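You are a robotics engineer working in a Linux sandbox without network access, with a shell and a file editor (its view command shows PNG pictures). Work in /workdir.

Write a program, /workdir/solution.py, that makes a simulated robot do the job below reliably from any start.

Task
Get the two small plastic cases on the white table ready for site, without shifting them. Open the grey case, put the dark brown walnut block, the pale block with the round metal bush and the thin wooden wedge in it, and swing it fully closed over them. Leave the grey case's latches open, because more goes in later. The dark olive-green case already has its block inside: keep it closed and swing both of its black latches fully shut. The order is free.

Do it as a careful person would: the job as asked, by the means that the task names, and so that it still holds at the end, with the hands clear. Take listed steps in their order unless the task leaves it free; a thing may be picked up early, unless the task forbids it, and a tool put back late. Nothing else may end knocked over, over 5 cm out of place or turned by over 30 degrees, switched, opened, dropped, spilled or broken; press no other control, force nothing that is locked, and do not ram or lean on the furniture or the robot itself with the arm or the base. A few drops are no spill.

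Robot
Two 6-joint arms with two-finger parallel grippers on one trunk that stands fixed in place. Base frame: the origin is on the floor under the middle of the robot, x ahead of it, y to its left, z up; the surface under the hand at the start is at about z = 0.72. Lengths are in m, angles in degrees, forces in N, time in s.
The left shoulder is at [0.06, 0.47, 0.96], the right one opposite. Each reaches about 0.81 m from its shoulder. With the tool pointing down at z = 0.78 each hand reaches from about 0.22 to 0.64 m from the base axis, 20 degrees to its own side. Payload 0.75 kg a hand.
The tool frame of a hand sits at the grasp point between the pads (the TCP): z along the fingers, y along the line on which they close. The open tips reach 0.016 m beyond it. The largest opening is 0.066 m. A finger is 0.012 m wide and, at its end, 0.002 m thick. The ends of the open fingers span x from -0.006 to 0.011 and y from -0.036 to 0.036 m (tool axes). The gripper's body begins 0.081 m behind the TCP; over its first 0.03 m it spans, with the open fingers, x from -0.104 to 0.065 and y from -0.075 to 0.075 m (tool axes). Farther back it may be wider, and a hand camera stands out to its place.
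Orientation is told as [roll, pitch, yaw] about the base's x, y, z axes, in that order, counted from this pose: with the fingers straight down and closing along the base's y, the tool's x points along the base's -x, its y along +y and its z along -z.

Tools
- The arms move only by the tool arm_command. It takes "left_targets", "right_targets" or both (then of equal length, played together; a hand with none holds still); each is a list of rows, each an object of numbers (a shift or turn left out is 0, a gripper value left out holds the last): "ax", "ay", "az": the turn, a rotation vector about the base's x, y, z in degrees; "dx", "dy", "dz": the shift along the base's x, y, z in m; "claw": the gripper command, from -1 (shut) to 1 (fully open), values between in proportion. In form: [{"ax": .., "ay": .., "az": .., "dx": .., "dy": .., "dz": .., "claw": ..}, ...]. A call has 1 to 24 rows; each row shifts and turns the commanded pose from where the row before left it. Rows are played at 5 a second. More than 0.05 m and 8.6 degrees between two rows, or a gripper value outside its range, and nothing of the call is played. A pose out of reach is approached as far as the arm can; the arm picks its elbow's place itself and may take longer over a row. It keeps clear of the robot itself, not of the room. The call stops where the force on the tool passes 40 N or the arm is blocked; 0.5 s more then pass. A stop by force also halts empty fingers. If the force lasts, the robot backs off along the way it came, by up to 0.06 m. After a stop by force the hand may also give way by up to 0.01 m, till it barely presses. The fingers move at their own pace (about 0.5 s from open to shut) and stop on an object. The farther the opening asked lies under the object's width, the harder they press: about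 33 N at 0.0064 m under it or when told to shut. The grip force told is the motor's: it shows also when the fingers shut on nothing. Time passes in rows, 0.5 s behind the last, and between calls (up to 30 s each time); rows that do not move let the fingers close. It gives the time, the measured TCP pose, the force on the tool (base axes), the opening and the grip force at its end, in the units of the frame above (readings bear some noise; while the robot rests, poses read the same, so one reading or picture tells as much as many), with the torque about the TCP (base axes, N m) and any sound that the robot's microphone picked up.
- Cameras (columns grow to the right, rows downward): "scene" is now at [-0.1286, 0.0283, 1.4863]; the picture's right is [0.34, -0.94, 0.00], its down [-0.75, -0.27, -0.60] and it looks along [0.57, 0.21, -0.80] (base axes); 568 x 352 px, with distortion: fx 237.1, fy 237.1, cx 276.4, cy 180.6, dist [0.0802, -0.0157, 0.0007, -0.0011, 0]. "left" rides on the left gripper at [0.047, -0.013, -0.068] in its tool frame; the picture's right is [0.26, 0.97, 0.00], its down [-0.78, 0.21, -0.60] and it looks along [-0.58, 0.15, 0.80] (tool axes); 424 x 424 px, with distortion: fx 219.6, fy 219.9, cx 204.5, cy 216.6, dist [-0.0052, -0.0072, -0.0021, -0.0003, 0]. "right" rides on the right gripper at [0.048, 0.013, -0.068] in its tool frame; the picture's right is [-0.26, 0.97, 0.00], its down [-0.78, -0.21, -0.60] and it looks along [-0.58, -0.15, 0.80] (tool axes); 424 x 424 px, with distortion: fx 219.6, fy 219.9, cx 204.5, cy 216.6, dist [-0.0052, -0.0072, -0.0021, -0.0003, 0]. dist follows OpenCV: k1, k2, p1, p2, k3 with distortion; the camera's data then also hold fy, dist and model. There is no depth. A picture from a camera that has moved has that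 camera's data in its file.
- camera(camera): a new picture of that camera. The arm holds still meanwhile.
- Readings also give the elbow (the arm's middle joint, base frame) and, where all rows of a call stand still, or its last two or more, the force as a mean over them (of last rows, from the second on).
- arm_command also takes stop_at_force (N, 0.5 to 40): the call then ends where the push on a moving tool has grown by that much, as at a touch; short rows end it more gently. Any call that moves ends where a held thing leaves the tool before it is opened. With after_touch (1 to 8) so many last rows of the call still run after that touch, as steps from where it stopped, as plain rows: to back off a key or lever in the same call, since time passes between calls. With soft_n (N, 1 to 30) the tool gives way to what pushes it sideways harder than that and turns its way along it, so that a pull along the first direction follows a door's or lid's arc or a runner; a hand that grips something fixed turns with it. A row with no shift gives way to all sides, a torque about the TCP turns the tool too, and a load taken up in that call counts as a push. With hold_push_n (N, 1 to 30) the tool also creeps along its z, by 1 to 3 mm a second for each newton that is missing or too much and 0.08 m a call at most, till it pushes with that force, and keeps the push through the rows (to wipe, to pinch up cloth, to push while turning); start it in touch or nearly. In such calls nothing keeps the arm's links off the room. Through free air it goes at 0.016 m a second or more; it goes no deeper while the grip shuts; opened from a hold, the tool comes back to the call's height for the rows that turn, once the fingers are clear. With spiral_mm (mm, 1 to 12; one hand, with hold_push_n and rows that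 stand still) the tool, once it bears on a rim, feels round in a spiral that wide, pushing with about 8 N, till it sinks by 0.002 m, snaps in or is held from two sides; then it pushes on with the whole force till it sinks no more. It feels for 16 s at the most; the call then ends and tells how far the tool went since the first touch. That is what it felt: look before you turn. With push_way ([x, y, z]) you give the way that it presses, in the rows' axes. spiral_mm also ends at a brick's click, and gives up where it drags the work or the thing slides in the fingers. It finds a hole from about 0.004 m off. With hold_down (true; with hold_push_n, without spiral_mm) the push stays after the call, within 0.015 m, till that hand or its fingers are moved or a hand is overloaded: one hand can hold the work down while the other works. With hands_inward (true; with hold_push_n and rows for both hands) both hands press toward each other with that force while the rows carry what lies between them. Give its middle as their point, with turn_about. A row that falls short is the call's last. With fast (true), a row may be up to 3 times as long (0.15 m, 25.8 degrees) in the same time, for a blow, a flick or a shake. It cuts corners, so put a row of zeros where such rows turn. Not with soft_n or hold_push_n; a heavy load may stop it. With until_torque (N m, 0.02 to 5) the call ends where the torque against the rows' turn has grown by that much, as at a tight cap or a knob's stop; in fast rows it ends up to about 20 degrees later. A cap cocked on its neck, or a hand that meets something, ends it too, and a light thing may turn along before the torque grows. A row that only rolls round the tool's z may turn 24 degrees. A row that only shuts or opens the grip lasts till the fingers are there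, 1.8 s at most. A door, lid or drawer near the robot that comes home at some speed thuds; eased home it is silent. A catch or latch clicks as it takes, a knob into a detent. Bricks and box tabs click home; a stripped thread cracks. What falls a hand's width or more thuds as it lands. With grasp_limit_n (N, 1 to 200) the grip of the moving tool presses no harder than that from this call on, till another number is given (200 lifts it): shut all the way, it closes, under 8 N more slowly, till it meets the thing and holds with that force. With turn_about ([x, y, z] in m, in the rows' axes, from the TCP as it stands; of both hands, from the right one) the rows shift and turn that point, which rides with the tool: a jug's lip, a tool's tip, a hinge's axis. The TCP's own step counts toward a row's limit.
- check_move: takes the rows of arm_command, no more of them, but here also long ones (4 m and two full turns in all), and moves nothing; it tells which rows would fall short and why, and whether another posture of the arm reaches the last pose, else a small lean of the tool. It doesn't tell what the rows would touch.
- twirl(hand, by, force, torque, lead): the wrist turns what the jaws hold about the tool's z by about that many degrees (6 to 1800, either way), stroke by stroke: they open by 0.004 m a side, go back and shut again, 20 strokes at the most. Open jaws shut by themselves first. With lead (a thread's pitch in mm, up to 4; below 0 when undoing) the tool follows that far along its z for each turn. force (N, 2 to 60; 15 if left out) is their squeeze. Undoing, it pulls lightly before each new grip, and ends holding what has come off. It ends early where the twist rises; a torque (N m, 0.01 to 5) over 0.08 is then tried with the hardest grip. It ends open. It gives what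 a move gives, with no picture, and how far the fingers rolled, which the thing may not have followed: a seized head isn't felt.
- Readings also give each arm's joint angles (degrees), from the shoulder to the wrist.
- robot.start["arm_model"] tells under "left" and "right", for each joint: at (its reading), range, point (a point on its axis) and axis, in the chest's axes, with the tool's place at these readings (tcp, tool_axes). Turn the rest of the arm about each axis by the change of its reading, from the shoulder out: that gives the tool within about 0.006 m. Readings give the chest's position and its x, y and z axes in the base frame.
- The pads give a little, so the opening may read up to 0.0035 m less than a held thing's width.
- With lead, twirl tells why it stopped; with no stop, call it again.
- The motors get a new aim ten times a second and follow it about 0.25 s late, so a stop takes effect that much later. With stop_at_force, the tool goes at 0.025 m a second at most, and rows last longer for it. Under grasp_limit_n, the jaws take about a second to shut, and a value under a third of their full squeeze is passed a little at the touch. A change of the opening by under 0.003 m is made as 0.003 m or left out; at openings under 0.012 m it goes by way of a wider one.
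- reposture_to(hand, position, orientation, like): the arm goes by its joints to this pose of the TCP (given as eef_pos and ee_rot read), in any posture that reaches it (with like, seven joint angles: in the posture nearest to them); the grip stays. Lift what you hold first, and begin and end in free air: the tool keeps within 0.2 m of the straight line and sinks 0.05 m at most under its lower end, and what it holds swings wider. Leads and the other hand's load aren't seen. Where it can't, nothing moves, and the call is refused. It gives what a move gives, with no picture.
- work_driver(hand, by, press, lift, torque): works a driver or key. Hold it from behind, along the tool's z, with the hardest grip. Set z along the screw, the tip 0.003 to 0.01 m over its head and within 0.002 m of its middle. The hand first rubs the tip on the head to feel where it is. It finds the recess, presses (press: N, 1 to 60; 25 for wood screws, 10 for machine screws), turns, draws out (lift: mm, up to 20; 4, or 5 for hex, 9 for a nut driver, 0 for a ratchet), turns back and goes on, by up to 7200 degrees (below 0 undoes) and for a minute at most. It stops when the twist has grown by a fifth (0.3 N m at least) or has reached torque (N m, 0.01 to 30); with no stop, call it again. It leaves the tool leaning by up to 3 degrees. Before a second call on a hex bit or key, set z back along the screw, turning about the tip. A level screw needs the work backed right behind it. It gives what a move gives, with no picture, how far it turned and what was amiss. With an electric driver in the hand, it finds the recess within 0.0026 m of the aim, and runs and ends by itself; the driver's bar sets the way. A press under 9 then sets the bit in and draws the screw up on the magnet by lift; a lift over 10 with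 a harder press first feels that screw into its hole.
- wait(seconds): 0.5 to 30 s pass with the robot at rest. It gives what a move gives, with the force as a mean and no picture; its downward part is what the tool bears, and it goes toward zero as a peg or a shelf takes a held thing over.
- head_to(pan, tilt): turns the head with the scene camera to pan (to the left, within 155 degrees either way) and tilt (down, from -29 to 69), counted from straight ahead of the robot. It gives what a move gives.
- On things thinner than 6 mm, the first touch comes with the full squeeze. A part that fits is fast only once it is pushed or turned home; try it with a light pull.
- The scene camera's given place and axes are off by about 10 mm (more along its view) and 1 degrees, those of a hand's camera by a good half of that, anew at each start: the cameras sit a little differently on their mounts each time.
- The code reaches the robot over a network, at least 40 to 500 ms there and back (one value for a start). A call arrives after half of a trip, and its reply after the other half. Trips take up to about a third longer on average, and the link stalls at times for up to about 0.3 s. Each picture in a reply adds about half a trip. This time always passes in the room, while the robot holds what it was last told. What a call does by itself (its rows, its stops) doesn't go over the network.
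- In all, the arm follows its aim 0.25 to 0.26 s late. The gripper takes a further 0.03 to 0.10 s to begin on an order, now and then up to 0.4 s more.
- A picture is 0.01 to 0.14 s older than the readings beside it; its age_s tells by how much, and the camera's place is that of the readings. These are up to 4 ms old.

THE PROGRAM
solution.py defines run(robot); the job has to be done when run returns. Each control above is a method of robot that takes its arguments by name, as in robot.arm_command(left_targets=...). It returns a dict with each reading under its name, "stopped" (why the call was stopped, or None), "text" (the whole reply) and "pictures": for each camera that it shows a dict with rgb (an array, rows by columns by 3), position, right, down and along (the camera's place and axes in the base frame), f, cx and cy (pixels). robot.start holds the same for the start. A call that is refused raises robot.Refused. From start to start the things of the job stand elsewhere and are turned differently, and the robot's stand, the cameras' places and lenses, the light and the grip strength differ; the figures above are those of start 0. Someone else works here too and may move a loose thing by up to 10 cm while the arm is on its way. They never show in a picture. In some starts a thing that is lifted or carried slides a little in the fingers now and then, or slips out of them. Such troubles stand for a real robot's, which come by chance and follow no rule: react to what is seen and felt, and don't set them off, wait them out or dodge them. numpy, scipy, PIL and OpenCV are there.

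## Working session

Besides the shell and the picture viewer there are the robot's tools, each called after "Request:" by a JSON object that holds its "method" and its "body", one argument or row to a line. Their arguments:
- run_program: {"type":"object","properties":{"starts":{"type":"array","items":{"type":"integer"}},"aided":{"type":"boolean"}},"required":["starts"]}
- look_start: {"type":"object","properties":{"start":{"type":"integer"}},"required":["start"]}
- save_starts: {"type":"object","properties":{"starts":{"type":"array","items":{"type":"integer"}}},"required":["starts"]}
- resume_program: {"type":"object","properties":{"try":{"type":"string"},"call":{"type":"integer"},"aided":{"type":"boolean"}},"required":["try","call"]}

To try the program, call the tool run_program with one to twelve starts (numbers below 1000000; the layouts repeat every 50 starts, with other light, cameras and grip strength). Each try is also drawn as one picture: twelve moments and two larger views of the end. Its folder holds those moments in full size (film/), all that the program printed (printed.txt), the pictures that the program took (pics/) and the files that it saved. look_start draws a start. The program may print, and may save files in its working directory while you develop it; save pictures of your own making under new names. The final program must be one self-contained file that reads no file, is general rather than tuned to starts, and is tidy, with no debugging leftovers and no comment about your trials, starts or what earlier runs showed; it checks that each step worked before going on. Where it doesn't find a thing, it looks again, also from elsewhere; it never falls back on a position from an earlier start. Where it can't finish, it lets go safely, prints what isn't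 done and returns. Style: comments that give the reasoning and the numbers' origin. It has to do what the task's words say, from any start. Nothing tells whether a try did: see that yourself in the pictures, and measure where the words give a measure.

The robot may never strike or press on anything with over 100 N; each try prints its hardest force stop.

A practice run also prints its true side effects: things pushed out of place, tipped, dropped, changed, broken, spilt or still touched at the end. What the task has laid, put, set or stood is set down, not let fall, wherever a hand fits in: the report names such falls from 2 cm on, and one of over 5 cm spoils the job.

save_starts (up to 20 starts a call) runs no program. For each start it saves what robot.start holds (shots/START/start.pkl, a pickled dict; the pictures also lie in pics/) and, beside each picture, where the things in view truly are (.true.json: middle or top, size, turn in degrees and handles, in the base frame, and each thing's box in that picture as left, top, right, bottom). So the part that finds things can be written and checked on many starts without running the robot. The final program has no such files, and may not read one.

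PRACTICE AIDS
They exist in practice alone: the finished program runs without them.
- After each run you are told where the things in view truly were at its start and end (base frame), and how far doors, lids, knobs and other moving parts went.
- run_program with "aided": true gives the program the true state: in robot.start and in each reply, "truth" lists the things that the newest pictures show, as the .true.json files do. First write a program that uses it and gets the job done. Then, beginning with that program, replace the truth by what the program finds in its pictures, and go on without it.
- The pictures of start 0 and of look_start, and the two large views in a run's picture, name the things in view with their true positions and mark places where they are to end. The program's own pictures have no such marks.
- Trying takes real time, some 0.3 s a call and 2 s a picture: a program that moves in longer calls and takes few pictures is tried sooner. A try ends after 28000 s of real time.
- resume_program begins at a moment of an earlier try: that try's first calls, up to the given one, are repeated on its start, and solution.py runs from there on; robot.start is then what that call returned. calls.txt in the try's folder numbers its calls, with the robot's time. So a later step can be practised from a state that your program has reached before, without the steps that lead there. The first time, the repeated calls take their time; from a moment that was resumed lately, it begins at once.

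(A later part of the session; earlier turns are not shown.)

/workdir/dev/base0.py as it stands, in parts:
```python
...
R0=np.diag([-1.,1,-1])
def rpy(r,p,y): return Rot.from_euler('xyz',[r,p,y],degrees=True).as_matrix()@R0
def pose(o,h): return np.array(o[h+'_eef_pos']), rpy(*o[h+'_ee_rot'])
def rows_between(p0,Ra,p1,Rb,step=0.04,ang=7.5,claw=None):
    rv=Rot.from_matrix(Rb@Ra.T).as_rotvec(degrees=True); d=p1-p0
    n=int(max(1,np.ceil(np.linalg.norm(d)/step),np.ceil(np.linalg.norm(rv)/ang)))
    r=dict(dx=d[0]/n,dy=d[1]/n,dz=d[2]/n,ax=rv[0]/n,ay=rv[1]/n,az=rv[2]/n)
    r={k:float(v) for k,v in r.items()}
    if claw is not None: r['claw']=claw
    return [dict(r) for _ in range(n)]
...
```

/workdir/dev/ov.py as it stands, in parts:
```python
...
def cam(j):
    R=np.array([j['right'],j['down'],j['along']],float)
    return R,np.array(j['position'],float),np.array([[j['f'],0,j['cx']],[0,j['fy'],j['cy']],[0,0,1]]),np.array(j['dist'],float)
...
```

View /workdir/dev/m1.png

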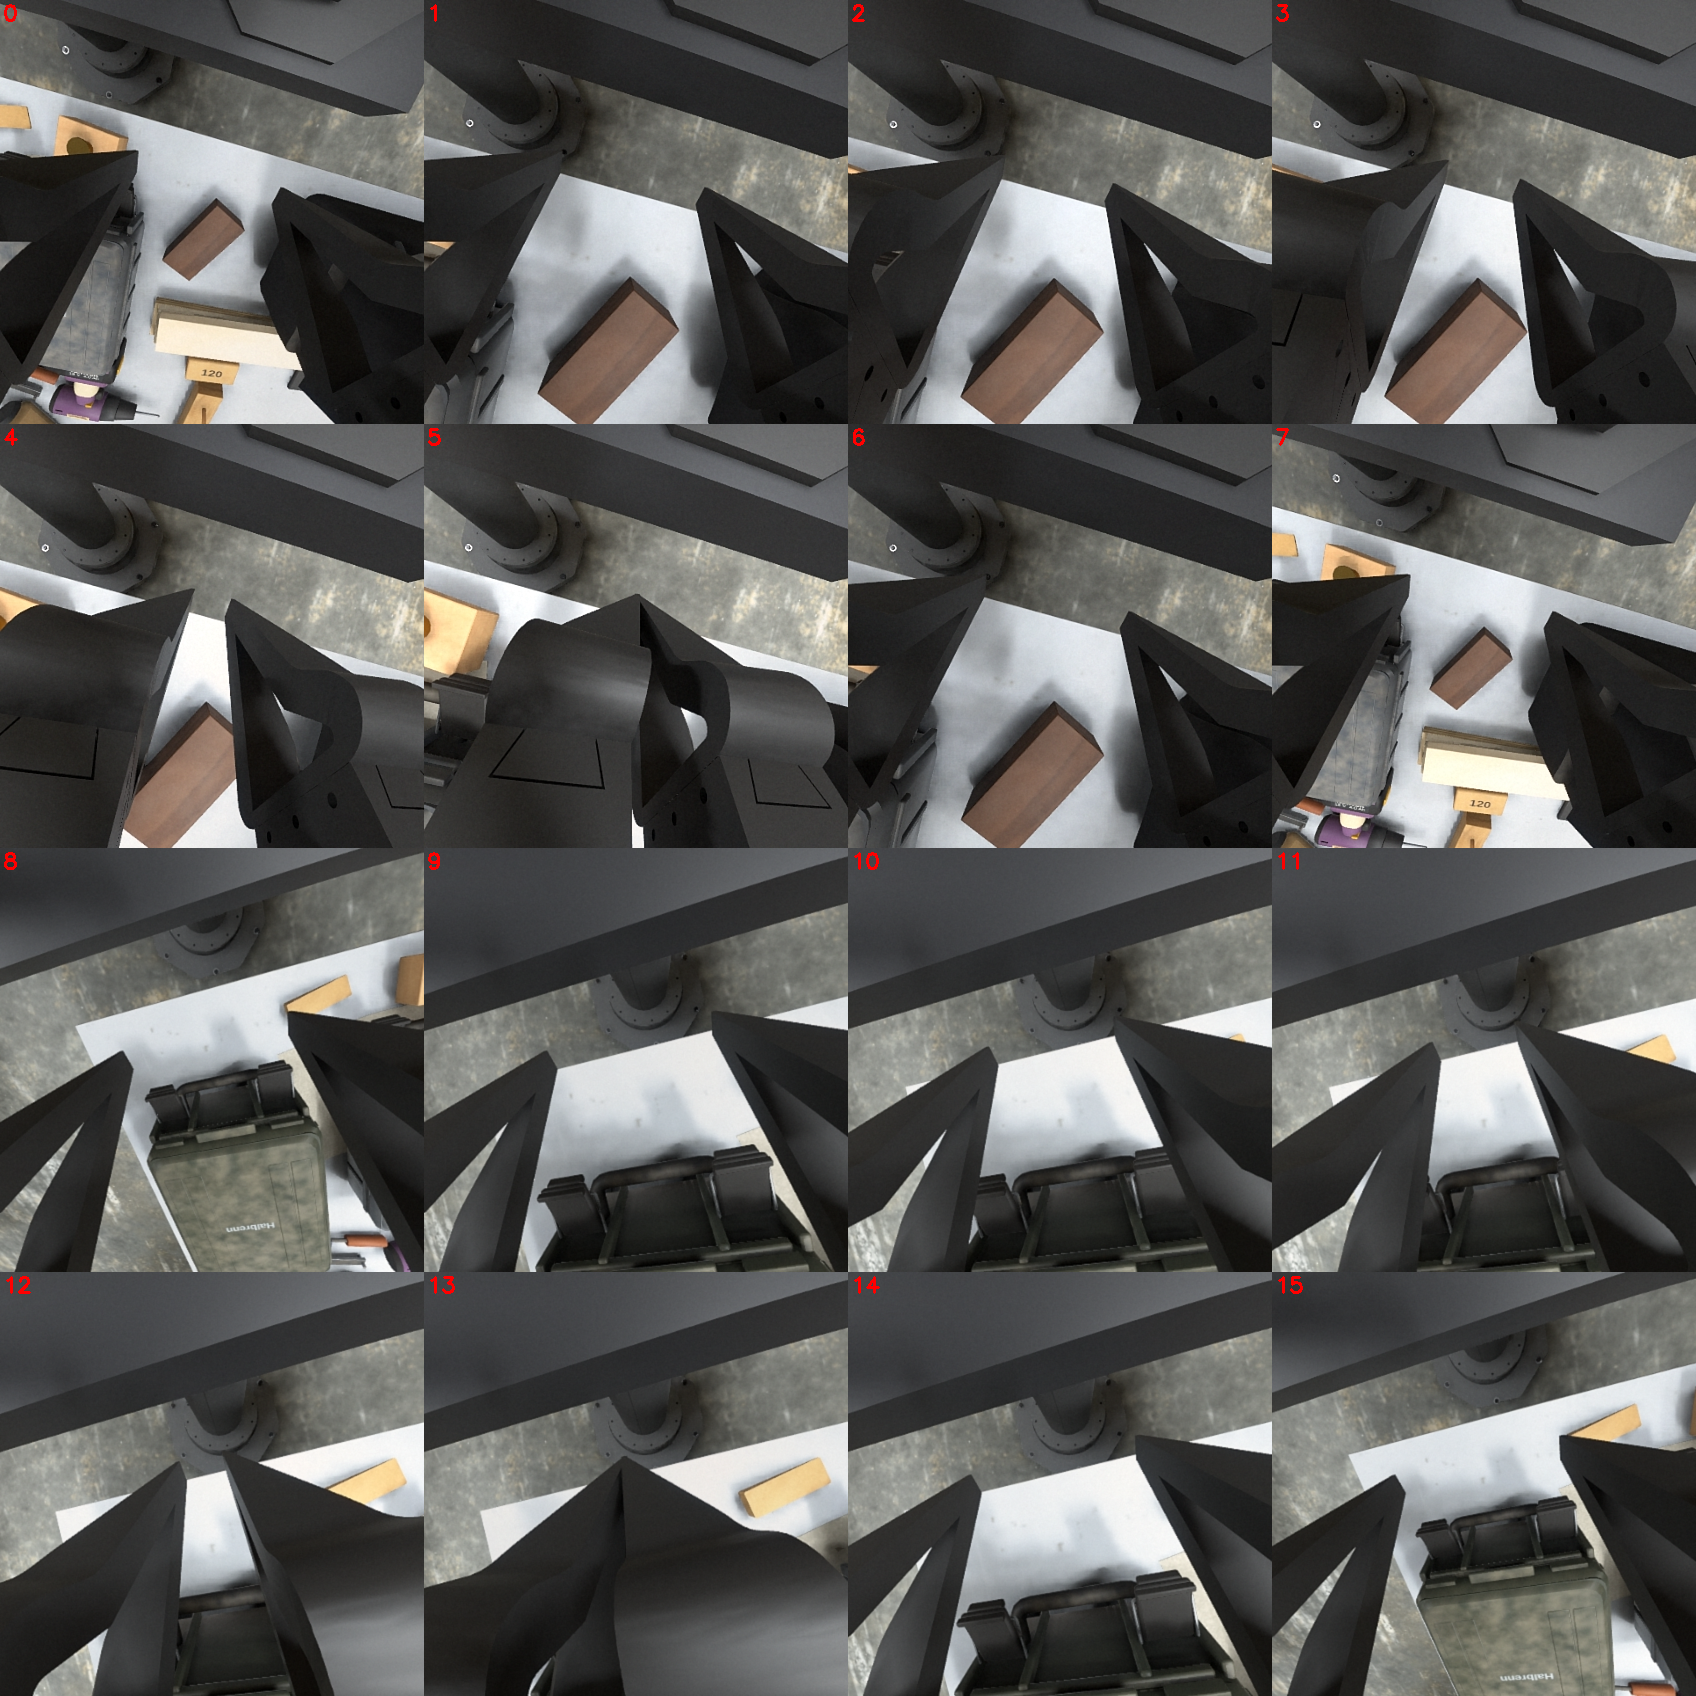

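View /workdir/dev/m2.png

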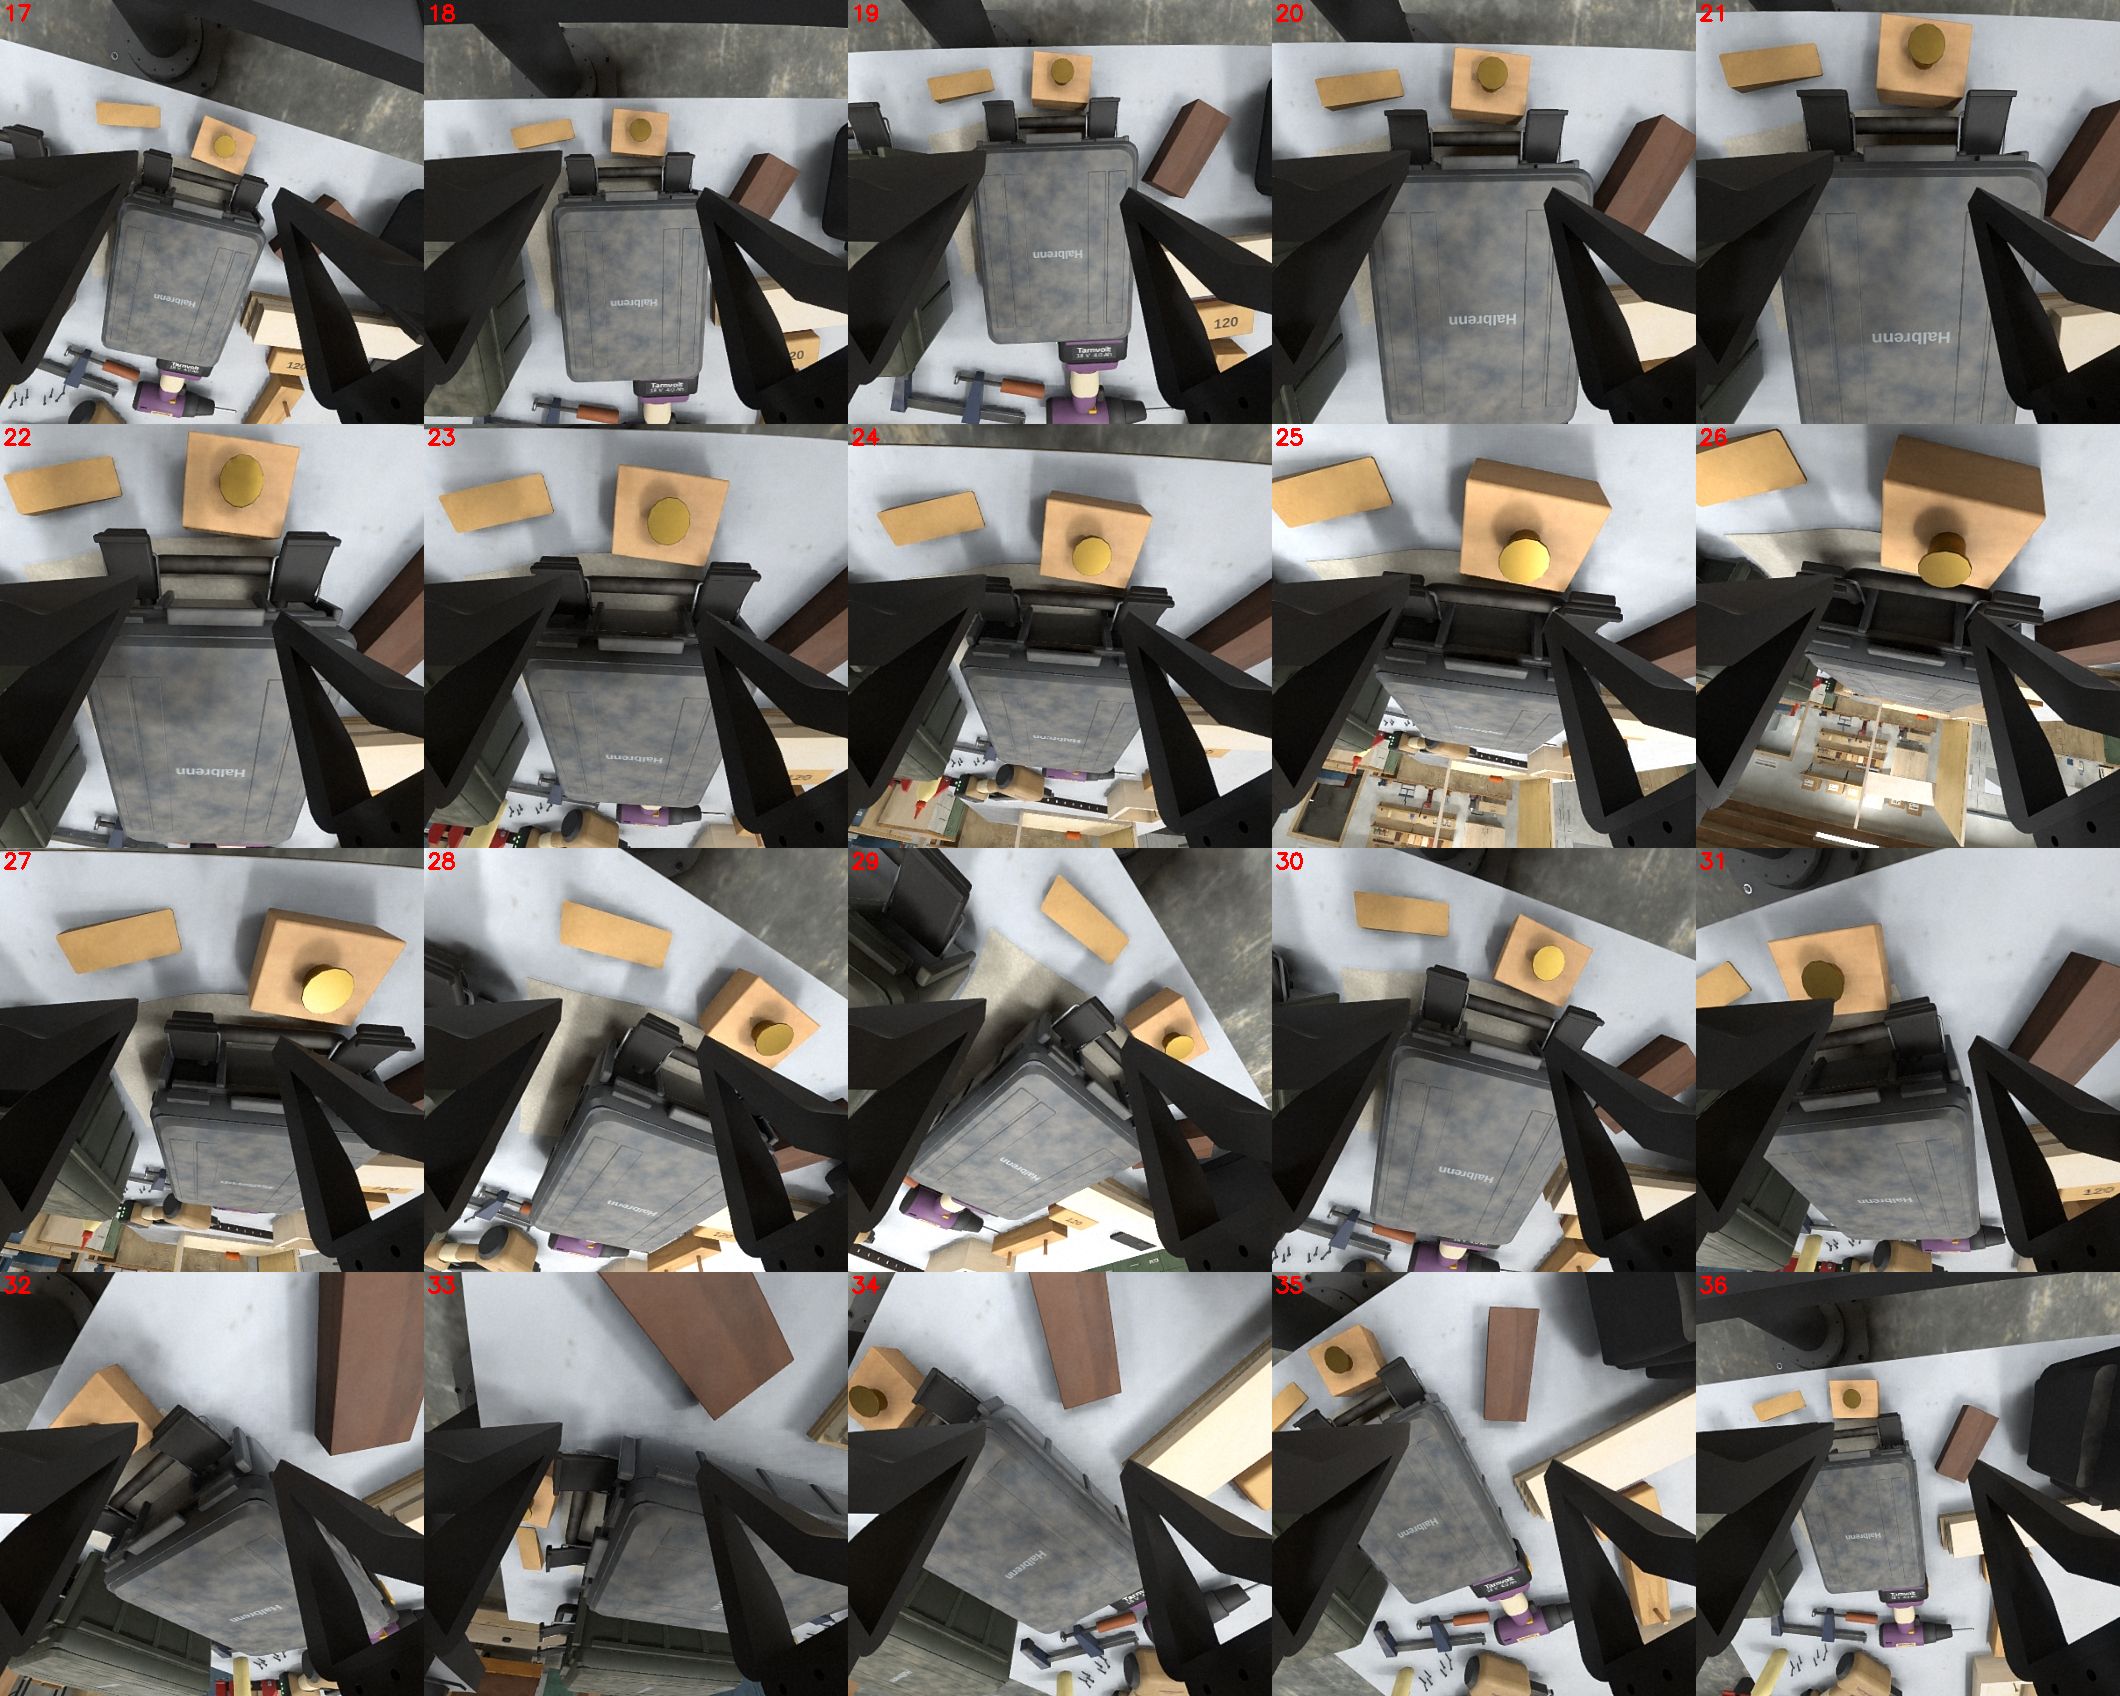

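```bash
cd /workdir; cat > dev/sfm.py <<'E'
import sys; sys.path.insert(0,'dev')
from ov import *
from scipy.spatial.transform import Rotation as Rot
from scipy.optimize import least_squares
from scipy.sparse import lil_matrix
def load(files):
    V=[]
    for f in files:
        for o in pickle.load(open(f,'rb')):
            for c,p in o['pictures'].items():
                if c!='scene' and (o.get('read') is None or o['read'][c+'_finger_gap']>0.06): V.append(dict(j=p,hand=c,read=o.get('read')))
    return V
def masks(V):
    M={}
    for h in('left','right'):
        g=[v['j']['rgb'].astype(float).mean(2) for v in V if v['hand']==h]
        if not g: continue
        m=(np.percentile(g,92,axis=0)<75).astype(np.uint8)
        m=cv2.morphologyEx(m,cv2.MORPH_OPEN,np.ones((3,3)))
        M[h]=1-cv2.dilate(m,np.ones((13,13)))
    return M
def tracks(V):
    M=masks(V); sift=cv2.SIFT_create(contrastThreshold=0.012)
    for v in V:
        g=cv2.cvtColor(v['j']['rgb'],cv2.COLOR_RGB2GRAY); g=(255*(g/255.)**0.7).astype(np.uint8)
        k,d=sift.detectAndCompute(g,M[v['hand']])
        R,c,K,D=cam(v['j']); v['R0']=Rot.from_matrix(R).as_matrix(); v['c0']=c
        v['uv']=np.array([q.pt for q in k])-0.25
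        v['n']=cv2.undistortPoints(v['uv'].reshape(-1,1,2),K,D).reshape(-1,2); v['d']=np.sqrt(d/d.sum(1,keepdims=True))
    par={}
    def find(a):
        while par.setdefault(a,a)!=a: par[a]=par[par[a]]; a=par[a]
        return a
    bf=cv2.BFMatcher()
    for a in range(len(V)):
        for b in range(a):
            m=bf.knnMatch(V[a]['d'],V[b]['d'],k=2)
            m=[x for x,y in m if x.distance<0.75*y.distance]
            if len(m)<15: continue
            A=V[a]['n'][[x.queryIdx for x in m]];B=V[b]['n'][[x.trainIdx for x in m]]
            Em,inl=cv2.findEssentialMat(A,B,np.eye(3),cv2.RANSAC,0.999,0.8/220)
            if inl is None or inl.sum()<15: continue
            for x,i in zip(m,inl.ravel()):
                if i: par[find((a,x.queryIdx))]=find((b,x.trainIdx))
    G={}
    for k in list(par): G.setdefault(find(k),[]).append(k)
    return [g for g in G.values() if len(g)>=3 and len({a for a,_ in g})==len(g)]
def tri(V,g):
    A=np.zeros((3,3));b=np.zeros(3);ds=[]
    for a,i in g:
        d=np.r_[V[a]['n'][i],1]@V[a]['R']; d/=np.linalg.norm(d); P=np.eye(3)-np.outer(d,d); A+=P;b+=P@V[a]['c'];ds.append(d)
    if np.linalg.eigvalsh(A)[0]<1e-5: return V[g[0][0]]['c']+3*ds[0]
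    return np.linalg.solve(A,b)
def ba(V,G,X,scale,iters=15):
    ci=np.array([a for g in G for a,_ in g]);pi=np.array([k for k,g in enumerate(G) for _ in g]);ob=np.array([V[a]['n'][i] for g in G for a,i in g])
    nc=len(V);lam=1e-4
    for it in range(iters):
        R=np.array([v['R'] for v in V]);C=np.array([v['c'] for v in V])
        D=X[pi]-C[ci];Q=np.einsum('nij,nj->ni',R[ci],D);z=np.maximum(Q[:,2],0.02)
        r=(Q[:,:2]/z[:,None]-ob)*220; e=np.linalg.norm(r,axis=1); w=1/(1+(e/scale)**2)*(Q[:,2]>0.02)/0.3**2
        Jq=np.zeros((len(r),2,3));Jq[:,0,0]=Jq[:,1,1]=220/z;Jq[:,:,2]=-220*Q[:,:2]/z[:,None]**2
        JX=Jq@R[ci];Jc=np.concatenate([-JX,np.cross(JX,D[:,None,:])],2)
        U=np.zeros((nc,6,6));np.add.at(U,ci,w[:,None,None]*Jc.transpose(0,2,1)@Jc)
        gc=np.zeros((nc,6));np.add.at(gc,ci,w[:,None]*np.einsum('nij,ni->nj',Jc,r))
        for a,v in enumerate(V):
            Wp=np.diag([1/0.02**2]*3+[1/0.08**2]*3);U[a]+=Wp
            gc[a]+=Wp@np.r_[v['c']-v['c0'],Rot.from_matrix(v['R'].T@v['R0']).as_rotvec()]
        H=np.zeros((len(X),3,3));np.add.at(H,pi,w[:,None,None]*JX.transpose(0,2,1)@JX);H+=np.eye(3)*(1+1e-6*np.trace(H,axis1=1,axis2=2))[:,None,None]
        gx=np.zeros((len(X),3));np.add.at(gx,pi,w[:,None]*np.einsum('nij,ni->nj',JX,r))
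        W=np.zeros((len(X),nc,6,3));np.add.at(W,(pi,ci),w[:,None,None]*Jc.transpose(0,2,1)@JX);W=W.reshape(len(X),nc*6,3)
        Hi=np.linalg.inv(H);WH=W@Hi
        S=-WH.transpose(1,0,2).reshape(nc*6,-1)@W.transpose(1,0,2).reshape(nc*6,-1).T
        for a in range(nc):S[6*a:6*a+6,6*a:6*a+6]+=U[a]
        dc=-np.linalg.solve(S,gc.ravel()-np.einsum('pij,pj->i',WH,gx))
        X=X-np.einsum('pij,pj->pi',Hi,gx+np.einsum('pij,i->pj',W,dc))
        for a,v in enumerate(V):
            v['c']=v['c']+dc[6*a:6*a+3];v['R']=v['R']@Rot.from_rotvec(dc[6*a+3:6*a+6]).as_matrix().T
    print(scale,np.median(e),np.mean(e<1))
    for a,v in enumerate(V): v['ninl']=int((e[ci==a]<1).sum())
    return X
def solve(V):
    G=tracks(V);print(len(V),len(G))
    for v in V: v['R']=v['R0'].copy();v['c']=v['c0'].copy()
    for sc in (20,8,3,1,0.6):
        X=np.array([tri(V,g) for g in G]);X=ba(V,G,X,sc,8)
    return G,X
if __name__=='__main__':
    V=load(['dev/log3.pkl','dev/log4.pkl'])
    G,X=solve(V)
    for k,v in enumerate(V):
        print(k,v['hand'],v['ninl'],((v['c']-v['c0'])*1000).round(1),Rot.from_matrix(v['R'].T@v['R0']).as_rotvec(degrees=True).round(1))
        del v['d']
    pickle.dump((V,G,X),open('dev/sfm0.pkl','wb'))
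E
time python3 dev/sfm.py
```

```text
56 2063
20 0.3822720389810965 0.8507216494845361
8 0.26720320487601135 0.9168041237113402
3 0.24323118312199912 0.9318556701030928
1 0.2238952087334496 0.9316494845360824
0.6 0.20755425392496984 0.9272164948453608
0 left 172 [-0.2 -1.8 10.6] [-3.4  1.1  0.6]
1 left 110 [ 1.  -2.3 10. ] [-3.1  0.6  1.2]
2 left 68 [-2.6 -0.4  7.7] [-2.   1.1  2.1]
3 left 65 [-4.3  3.9  5. ] [-0.7  1.1  2.8]
4 left 50 [-1.  -2.3  6.7] [-3.2 -0.1  1.2]
5 left 0 [0. 0. 0.] [0. 0. 0.]
6 left 0 [0. 0. 0.] [0. 0. 0.]
7 left 93 [-0.  -1.6  7.7] [-3.6 -0.5  0.1]
8 right 255 [  0.9   0.8 -11. ] [ 0.9  0.4 -0.6]
9 right 60 [  2.4   1.  -11.8] [ 0.5  0.1 -1.5]
10 right 62 [ -2.4   1.3 -11.3] [ 1.2 -0.4 -1.3]
11 right 0 [0. 0. 0.] [0. 0. 0.]
12 left 150 [ 2.3 -1.4  7.2] [-4.  -0.9  0.3]
13 left 164 [ 5.4 -2.2  4.5] [-3.5 -1.2  2. ]
14 left 150 [ 6.  -2.4  4.8] [-3.5 -1.1  2. ]
15 left 149 [ 2.4 -1.8  6.8] [-4.  -1.   0.4]
16 right 408 [ -1.1   2.  -11.6] [ 1.   0.5 -0.5]
17 right 185 [-2.4  0.9 -8.9] [ 1.3  0.2 -1.1]
18 right 175 [-2.2  0.9 -9.1] [ 1.3  0.3 -1.1]
19 right 351 [ -1.5   1.7 -11.4] [ 1.   0.5 -0.5]
20 right 527 [ -4.3   1.8 -11.4] [ 1.5 -0.  -0.7]
21 left 266 [ 1.1  0.1 10.8] [-4.   0.9  0. ]
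22 left 216 [2.2 1.  8.9] [-4.3  0.8 -0.2]
23 left 103 [2.3 2.8 9.2] [-4.4  0.6 -0.8]
24 left 74 [ 3.8 -0.   9.1] [-4.3  0.7  0.4]
25 left 44 [ 3.  -1.2  8.9] [-4.   0.5  0.6]
26 left 79 [ 1.8 -2.7  9.2] [-3.5  0.5  1.1]
27 left 110 [ 0.6 -2.6  9.4] [-3.1  0.7  1.3]
28 left 70 [-1.5 -2.5  9.2] [-2.6  1.1  1.5]
29 left 91 [-2.5 -1.2  7.9] [-2.1  0.9  2.1]
30 left 79 [-7.9  0.4  7.3] [-0.8  1.4  2.6]
31 left 44 [-1.4 -1.4  9.3] [-2.4  1.1  1.7]
32 left 87 [ 1.5 -2.2 11.3] [-2.9  1.6  1.1]
33 left 125 [ 1.  -0.4 13. ] [-3.3  1.8  0.6]
34 left 160 [ 1.9 -1.9 11. ] [-3.6  0.9  0.8]
35 left 24 [-0.4 -3.8  7.7] [-2.8  0.   1.8]
36 left 16 [-1.  -1.7  6.5] [-2.6 -0.7  1.6]
37 left 0 [0. 0. 0.] [0. 0. 0.]
38 left 21 [-1.5 -0.8  4.8] [-3.6 -0.5  0.5]
39 left 65 [ 0.3 -0.6  5.2] [-3.9 -0.4 -0.4]
40 left 224 [0.6 0.9 7. ] [-4.2  0.1 -0.9]
41 left 230 [-0.5  1.9  9.6] [-3.7  1.8 -1. ]
42 left 234 [1.4 0.1 8.8] [-4.2  0.  -0.4]
43 right 579 [ -1.4   1.3 -10.8] [1.1 0.3 0.2]
44 right 555 [ -1.1   1.2 -10.7] [1.1 0.3 0.2]
45 right 328 [ -0.9   0.6 -10.7] [ 1.2  0.3 -0.5]
46 right 285 [  0.6   1.4 -12.4] [ 0.7  0.4 -0.9]
47 right 82 [  1.2   1.6 -13.7] [ 0.3  0.4 -1.1]
48 right 69 [  5.2   0.5 -14.8] [-0.2  0.5 -1.3]
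49 right 63 [  5.4   0.3 -14.6] [-0.5  0.5 -1.4]
50 right 49 [  0.4   2.  -13.3] [ 0.4  0.  -1.5]
51 right 134 [ -1.6   2.3 -12.7] [ 0.8 -0.1 -1.4]
52 right 133 [ -3.5   0.6 -12.8] [ 1.2 -0.1 -1. ]
53 right 406 [ -4.1   0.9 -12.6] [ 1.4  0.  -0.3]
54 right 291 [  0.2   1.7 -13. ] [ 0.6  0.5 -0. ]
55 right 464 [ -5.9   3.8 -13.3] [ 1.4 -0.  -0.3]
real	0m28.368s
user	0m37.867s
sys	0m0.849s
```

```bash
cd /workdir; cat > dev/kin.py <<'E'
import numpy as np,pickle
from scipy.spatial.transform import Rotation as Rot
from base0 import pose,rpy
class Kin:
    def __init__(s,start,h):
        m=start['arm_model'][h];u=[0,1,3,4,5,6]
        s.at=np.radians(m['at'])[u];s.pt=np.array(m['point'])[u]+start['chest position'];s.ax=np.array(m['axis'])[u];s.ax/=np.linalg.norm(s.ax,axis=1)[:,None]
        s.tcp=np.array(m['tcp'])+start['chest position'];s.R=Rot.from_matrix(np.array(m['tool_axes']).T).as_matrix();s.rng=np.radians(m['range'])[u]
    def fk(s,q):
        R=np.eye(3);t=np.zeros(3);P=[];A=[]
        for i in range(6):
            P.append(R@s.pt[i]+t);A.append(R@s.ax[i])
            Q=Rot.from_rotvec(s.ax[i]*(q[i]-s.at[i])).as_matrix()
            t=t+R@(s.pt[i]-Q@s.pt[i]);R=R@Q
        return R@s.tcp+t,R@s.R,np.array(P),np.array(A)
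def joints(o,h): return np.radians(o[h+'_joint angles'])[[0,1,3,4,5,6]]
E
cat > dev/t3.py <<'E'
import sys; sys.path.insert(0,'dev')
from kin import *
from scipy.optimize import least_squares
np.set_printoptions(suppress=True,linewidth=160)
V,G,X=pickle.load(open('dev/sfm0.pkl','rb'))
st=pickle.load(open('shots/0/start.pkl','rb'))
K={h:Kin(st,h) for h in('left','right')}
V=[v for v in V if v['read'] and v['ninl']>40]
prev={}
for v in V:
    h=v['hand'];q=joints(v['read'],h);p,R,P,A=K[h].fk(q);p0,R0=pose(v['read'],h)
    v['P'],v['A'],v['p0'],v['Rt']=P,A,p0,R0
    v['dir']=np.tanh((q-prev.get(h,q))/0.01);prev[h]=q
    ms=[(1,0.8,(P[1]+P[2])/2),(2,0.5,(P[2]+P[3])/2),(3,0.4,(P[3]+P[4])/2),(5,0.7,P[4]*0.6+0.4*p)]
    v['tau']=np.array([sum(np.cross(c-P[i],[0,0,-9.8*m])@A[i] for j,m,c in ms if j>=i) for i in range(6)])
    v['F']=np.array([np.cross(p-P[i],v['read'][h+'_wrist_force'])@A[i]+np.dot(v['read'][h+'_wrist_torque'],A[i]) for i in range(6)])
    #print(h,((p-p0)*1000).round(1),Rot.from_matrix(R@R0.T).as_rotvec(degrees=True).round(2),v['tau'].round(2),v['F'].round(2))
def res(x,use):
    g=x[:7];out=[]
    for v in V:
        y=x[7:43] if v['hand']=='left' else x[43:]
        dq=y[:6]+use[0]*y[12:18]*v['tau']+use[1]*y[18:24]*np.tanh(v['tau']/0.1)+use[2]*y[24:30]*v['dir']+use[3]*y[30:36]*v['F']
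        c=v['c0']+v['Rt']@y[6:9];R=v['Rt']@Rot.from_rotvec(y[9:12]).as_matrix()@v['Rt'].T@v['R0'].T
        for i in range(5,-1,-1):
            Q=Rot.from_rotvec(v['A'][i]*dq[i]).as_matrix();c=Q@(c-v['P'][i])+v['P'][i];R=Q@R
        Q=Rot.from_rotvec(g[3:6]).as_matrix();o=np.array([.4,.1,.9])
        c2=Q@(v['c']-o)*(1+g[6])+o+g[:3];R2=Q@v['R'].T
        out.append(np.r_[(c2-c)*1000,Rot.from_matrix(R2@R.T).as_rotvec(degrees=True)*5])
    pr=np.r_[[.02]*3,[.03]*3,.02,np.tile(np.r_[[.04]*6,[.003]*3,[.01]*3,[.01]*6,[.01]*18],2)]
    return np.r_[np.ravel(out),0.5*x/pr]
for use in [(0,0,0,0),(1,0,0,0),(1,1,0,0),(1,0,1,0),(1,0,0,1)]:
    r=least_squares(res,np.zeros(79),args=(use,));e=r.fun[:-79].reshape(-1,6)
    print(use,'rms',np.sqrt((e**2).mean(0)).round(2)/[1,1,1,5,5,5],'g',r.x[:7].round(4))
    for y in (r.x[7:43],r.x[43:]):
        print('  dq',np.degrees(y[:6]).round(2),'cam',(y[6:9]*1000).round(1),np.degrees(y[9:12]).round(2),[np.degrees(y[12+6*i:18+6*i]).round(2).tolist() for i in range(4) if use[i]])
E
time python3 dev/t3.py
```

```text
(0, 0, 0, 0) rms [0.65  0.55  0.48  0.102 0.086 0.042] g [ 0.0039 -0.0026  0.0003  0.0057  0.0111  0.0008  0.0023]
  dq [-0.99  0.18 -0.47  3.61 -0.83 -1.53] cam [ -1.   -1.  -10.1] [-0.26  0.54  0.11] []
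  dq [-1.16 -0.04  0.62  1.87 -1.08 -0.81] cam [-0.1 -0.4  9.5] [ 0.37 -0.26 -0.09] []
(1, 0, 0, 0) rms [0.66  0.53  0.46  0.09  0.074 0.042] g [ 0.0038 -0.002   0.0005  0.0058  0.0105  0.0014  0.0017]
  dq [-1.04  0.02 -0.49  3.61 -0.86 -1.56] cam [ -1.   -1.  -10.1] [-0.27  0.52  0.1 ] [[0.0, 0.01, 0.04, 0.4, -0.1, 0.0]]
  dq [-1.1   0.13  0.92  1.84 -1.04 -0.74] cam [-0.5 -0.3  9.6] [ 0.39 -0.29 -0.1 ] [[0.0, -0.02, -0.12, -0.48, 0.13, 0.0]]
(1, 1, 0, 0) rms [0.66  0.51  0.46  0.092 0.064 0.044] g [ 0.0038 -0.0019  0.0005  0.0057  0.0102  0.0015  0.0015]
  dq [-1.05  0.01 -0.5   3.61 -0.85 -1.57] cam [ -1.   -1.  -10.1] [-0.26  0.51  0.1 ] [[0.0, 0.01, 0.05, 0.01, -0.38, 0.0], [-0.0, 0.0, -0.03, 0.08, 0.07, 0.0]]
  dq [-1.09  0.15  0.87  1.84 -1.04 -0.73] cam [-0.6 -0.3  9.5] [ 0.4  -0.31 -0.1 ] [[0.0, -0.02, -0.13, 0.35, 0.16, 0.0], [0.0, 0.01, 0.05, -0.19, -0.01, 0.04]]
(1, 0, 1, 0) rms [0.63  0.51  0.44  0.09  0.074 0.04 ] g [ 0.0038 -0.0019  0.0004  0.0059  0.0107  0.0014  0.0017]
  dq [-1.06 -0.01 -0.33  3.62 -0.88 -1.56] cam [ -0.8  -1.  -10.1] [-0.29  0.55  0.12] [[0.0, 0.02, -0.02, 0.31, -0.09, 0.0], [-0.0, -0.05, -0.04, -0.03, -0.0, -0.02]]
  dq [-1.1   0.11  0.74  1.85 -1.03 -0.75] cam [-0.7 -0.2  9.7] [ 0.38 -0.29 -0.1 ] [[-0.0, -0.02, -0.07, -0.57, -0.01, 0.0], [0.01, 0.02, 0.06, -0.02, 0.04, 0.03]]
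(1, 0, 0, 1) rms [0.64  0.51  0.46  0.09  0.068 0.046] g [ 0.0038 -0.0019  0.0004  0.0058  0.0106  0.0014  0.0015]
  dq [-1.03  0.04 -0.46  3.62 -0.86 -1.58] cam [ -0.9  -0.9 -10. ] [-0.28  0.52  0.07] [[0.0, 0.01, 0.02, 0.41, -0.07, 0.0], [-0.06, 0.02, -0.0, -0.07, 0.01, 0.33]]
  dq [-1.09  0.14  0.9   1.85 -1.06 -0.74] cam [-0.5 -0.3  9.7] [ 0.41 -0.25 -0.09] [[-0.0, -0.02, -0.12, -0.57, 0.15, 0.0], [-0.01, -0.0, -0.0, 0.13, 0.01, 0.43]]
real	0m11.609s
user	0m13.377s
sys	0m0.128s
```

```bash
cd /workdir; cat dev/base0.py > solution.py; cat >> solution.py <<'E'
def run(robot):
    a=A(robot); L=[]
    def G(p,r,**kw):
        p=np.array(p,float); R=rpy(*r)
        rows=rows_between(*a.cmd['left'],p,R,kw.get('step',0.04))
        o=robot.arm_command(left_targets=rows[:24]); a.cmd['left']=(p,R); o.pop('truth',None); L.append((p,R,o,'m'))
    def W(s):
        o=robot.wait(seconds=s); o.pop('truth',None); L.append((*a.cmd['left'],o,'w'))
    G([0.33,0.3,0.9],(0,0,0))
    for i in range(4): W(0.5)
    W(2); W(5)
    for ax in range(3):
        p=np.array([0.33,0.3,0.9])
        for d in [2]*8+[-2]*16+[2]*8:
            p[ax]+=d/1000; G(p,(0,0,0))
    rng=np.random.default_rng(0)
    for i in range(40):
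        p=np.array([0.37,0.28,0.94])+rng.uniform(-1,1,3)*[0.08,0.13,0.06]; r=rng.uniform(-1,1,3)*[10,15,50]
        G(p,r); W(0.5)
        G(p-[0,0,0.02],r,step=0.005)
    pickle.dump(L,open('log.pkl','wb'))
E
```

```text
(no output)
```

Request:
{"method": "run_program", "body": {
  "starts": [0,3],
  "aided": true
}}

```text
start 0: the program ran to its end; ended at 280 s after 223 calls; force stops 0; side effects: none; picture: runs/005_start0/film.png
truly, at the start (base frame, m): rough walnut block middle [0.409, 0.458, 0.74], turned -28.0 degrees; bushed block middle [0.309, 0.268, 0.741], turned 85.0 degrees; left latch middle [0.374, 0.03, 0.804], turned to 70.0 degrees (shut 0.0, open 70.0); right latch middle [0.374, -0.111, 0.804], turned to 70.0 degrees (shut 0.0, open 70.0); oak wedge middle [0.303, 0.121, 0.729], turned 101.0 degrees; left latch middle [0.364, 0.324, 0.765], turned to 70.0 degrees (shut 0.0, open 70.0); brass bush middle [0.308, 0.268, 0.765], slid to 0.0 (shut 0.0, open 0.016); pull jig case lid middle [0.537, 0.255, 0.815], turned to -0.0 degrees (shut 0.0, open 105.0); hinge jig case lid middle [0.548, -0.04, 0.854], turned to -0.0 degrees (shut 0.0, open 105.0); right latch middle [0.365, 0.183, 0.765], turned to 70.0 degrees (shut 0.0, open 70.0); pull jig case middle [0.519, 0.255, 0.757], turned -90.0 degrees; shop rag middle [0.468, 0.201, 0.721], its own corners [[0.613, 0.09, 0.721], [0.572, 0.345, 0.721], [0.332, 0.31, 0.721], [0.373, 0.054, 0.721]], 100% lying open; hinge jig case middle [0.529, -0.04, 0.776], turned -90.0 degrees; nut driver middle [0.335, 0.629, 0.853], turned 90.0 degrees; battery pack middle [0.712, 0.31, 0.758], turned 90.0 degrees
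truly, at the end (base frame, m): rough walnut block middle [0.409, 0.458, 0.74], turned -28.0 degrees; bushed block middle [0.309, 0.268, 0.741], turned 85.0 degrees; left latch middle [0.374, 0.03, 0.804], turned to 70.0 degrees (shut 0.0, open 70.0); right latch middle [0.374, -0.111, 0.804], turned to 70.0 degrees (shut 0.0, open 70.0); oak wedge middle [0.303, 0.121, 0.729], turned 101.0 degrees; brass bush middle [0.308, 0.268, 0.765], slid to 0.0 (shut 0.0, open 0.016); left latch middle [0.364, 0.324, 0.765], turned to 70.0 degrees (shut 0.0, open 70.0); right latch middle [0.365, 0.183, 0.765], turned to 70.0 degrees (shut 0.0, open 70.0); pull jig case lid middle [0.537, 0.255, 0.815], turned to -0.0 degrees (shut 0.0, open 105.0); shop rag middle [0.468, 0.201, 0.721], its own corners [[0.613, 0.09, 0.721], [0.572, 0.345, 0.721], [0.332, 0.31, 0.721], [0.373, 0.054, 0.721]], 100% lying open; hinge jig case lid middle [0.548, -0.04, 0.854], turned to -0.0 degrees (shut 0.0, open 105.0); pull jig case middle [0.519, 0.255, 0.757], turned -90.0 degrees; hinge jig case middle [0.529, -0.04, 0.776], turned -90.0 degrees; nut driver middle [0.335, 0.629, 0.853], turned 90.0 degrees; battery pack middle [0.712, 0.31, 0.758], turned 90.0 degrees
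truly, parts that move: left latch turns from 0 (shut) to 70 (open) degrees: 70 at the start, 70 to 70 on the way, 70 at the end; right latch turns from 0 (shut) to 70 (open) degrees: 70 at the start, 70 to 70 on the way, 70 at the end; left latch turns from 0 (shut) to 70 (open) degrees: 70 at the start, 70 to 70 on the way, 70 at the end; brass bush slides from 0 (shut) to 16 (open) mm: 0 at the start, 0 to 0 on the way, 0 at the end; pull jig case lid turns from 0 (shut) to 105 (open) degrees: -0 at the start, -0 to -0 on the way, -0 at the end; hinge jig case lid turns from 0 (shut) to 105 (open) degrees: -0 at the start, -0 to -0 on the way, -0 at the end; right latch turns from 0 (shut) to 70 (open) degrees: 70 at the start, 70 to 70 on the way, 70 at the end; clamp screw turns from 0 (shut) to 3600 (open) degrees: 0 at the start, 0 to 0 on the way, 0 at the end

start 3: the program ran to its end; ended at 304 s after 223 calls; force stops 0; side effects: none; picture: runs/005_start3/film.png
truly, at the start (base frame, m): rough walnut block middle [0.364, 0.378, 0.74], turned -171.0 degrees; bushed block middle [0.309, 0.255, 0.741], turned -98.0 degrees; left latch middle [0.374, -0.02, 0.804], turned to 70.0 degrees (shut 0.0, open 70.0); right latch middle [0.374, -0.161, 0.804], turned to 70.0 degrees (shut 0.0, open 70.0); oak wedge middle [0.3, 0.09, 0.729], turned 90.0 degrees; brass bush middle [0.308, 0.255, 0.765], slid to 0.0 (shut 0.0, open 0.016); left latch middle [0.363, 0.274, 0.765], turned to 69.8 degrees (shut 0.0, open 70.0); pull jig case lid middle [0.537, 0.205, 0.815], turned to -0.0 degrees (shut 0.0, open 105.0); right latch middle [0.364, 0.133, 0.765], turned to 70.0 degrees (shut 0.0, open 70.0); hinge jig case lid middle [0.548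, -0.09, 0.854], turned to -0.0 degrees (shut 0.0, open 105.0); pull jig case middle [0.519, 0.205, 0.757], turned -90.0 degrees; shop rag middle [0.468, 0.151, 0.721], its own corners [[0.614, 0.04, 0.721], [0.572, 0.295, 0.721], [0.332, 0.26, 0.721], [0.373, 0.004, 0.721]], 100% lying open; nut driver middle [0.335, 0.579, 0.853], turned 90.0 degrees; hinge jig case middle [0.529, -0.09, 0.776], turned -90.0 degrees
truly, at the end (base frame, m): rough walnut block middle [0.364, 0.378, 0.74], turned -171.0 degrees; bushed block middle [0.309, 0.255, 0.741], turned -98.0 degrees; left latch middle [0.374, -0.02, 0.804], turned to 70.0 degrees (shut 0.0, open 70.0); right latch middle [0.374, -0.161, 0.804], turned to 70.0 degrees (shut 0.0, open 70.0); oak wedge middle [0.3, 0.09, 0.729], turned 90.0 degrees; brass bush middle [0.308, 0.255, 0.765], slid to 0.0 (shut 0.0, open 0.016); left latch middle [0.363, 0.274, 0.765], turned to 69.8 degrees (shut 0.0, open 70.0); right latch middle [0.364, 0.133, 0.765], turned to 70.0 degrees (shut 0.0, open 70.0); pull jig case lid middle [0.537, 0.205, 0.815], turned to -0.0 degrees (shut 0.0, open 105.0); shop rag middle [0.468, 0.151, 0.721], its own corners [[0.614, 0.04, 0.721], [0.572, 0.295, 0.721], [0.332, 0.26, 0.721], [0.373, 0.004, 0.721]], 100% lying open; nut driver middle [0.335, 0.579, 0.853], turned 90.0 degrees; pull jig case middle [0.519, 0.205, 0.757], turned -90.0 degrees; hinge jig case lid middle [0.548, -0.09, 0.854], turned to -0.0 degrees (shut 0.0, open 105.0); hinge jig case middle [0.529, -0.09, 0.776], turned -90.0 degrees; plywood strip middle [0.583, 0.593, 0.765], turned 95.0 degrees; plywood strip middle [0.595, 0.567, 0.729], turned 93.0 degrees
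truly, parts that move: left latch turns from 0 (shut) to 70 (open) degrees: 70 at the start, 70 to 70 on the way, 70 at the end; right latch turns from 0 (shut) to 70 (open) degrees: 70 at the start, 70 to 70 on the way, 70 at the end; brass bush slides from 0 (shut) to 16 (open) mm: 0 at the start, 0 to 0 on the way, 0 at the end; left latch turns from 0 (shut) to 70 (open) degrees: 69.8 at the start, 69.8 to 69.8 on the way, 69.8 at the end; pull jig case lid turns from 0 (shut) to 105 (open) degrees: -0 at the start, -0 to -0 on the way, -0 at the end; right latch turns from 0 (shut) to 70 (open) degrees: 70 at the start, 70 to 70 on the way, 70 at the end; hinge jig case lid turns from 0 (shut) to 105 (open) degrees: -0 at the start, -0 to -0 on the way, -0 at the end
```

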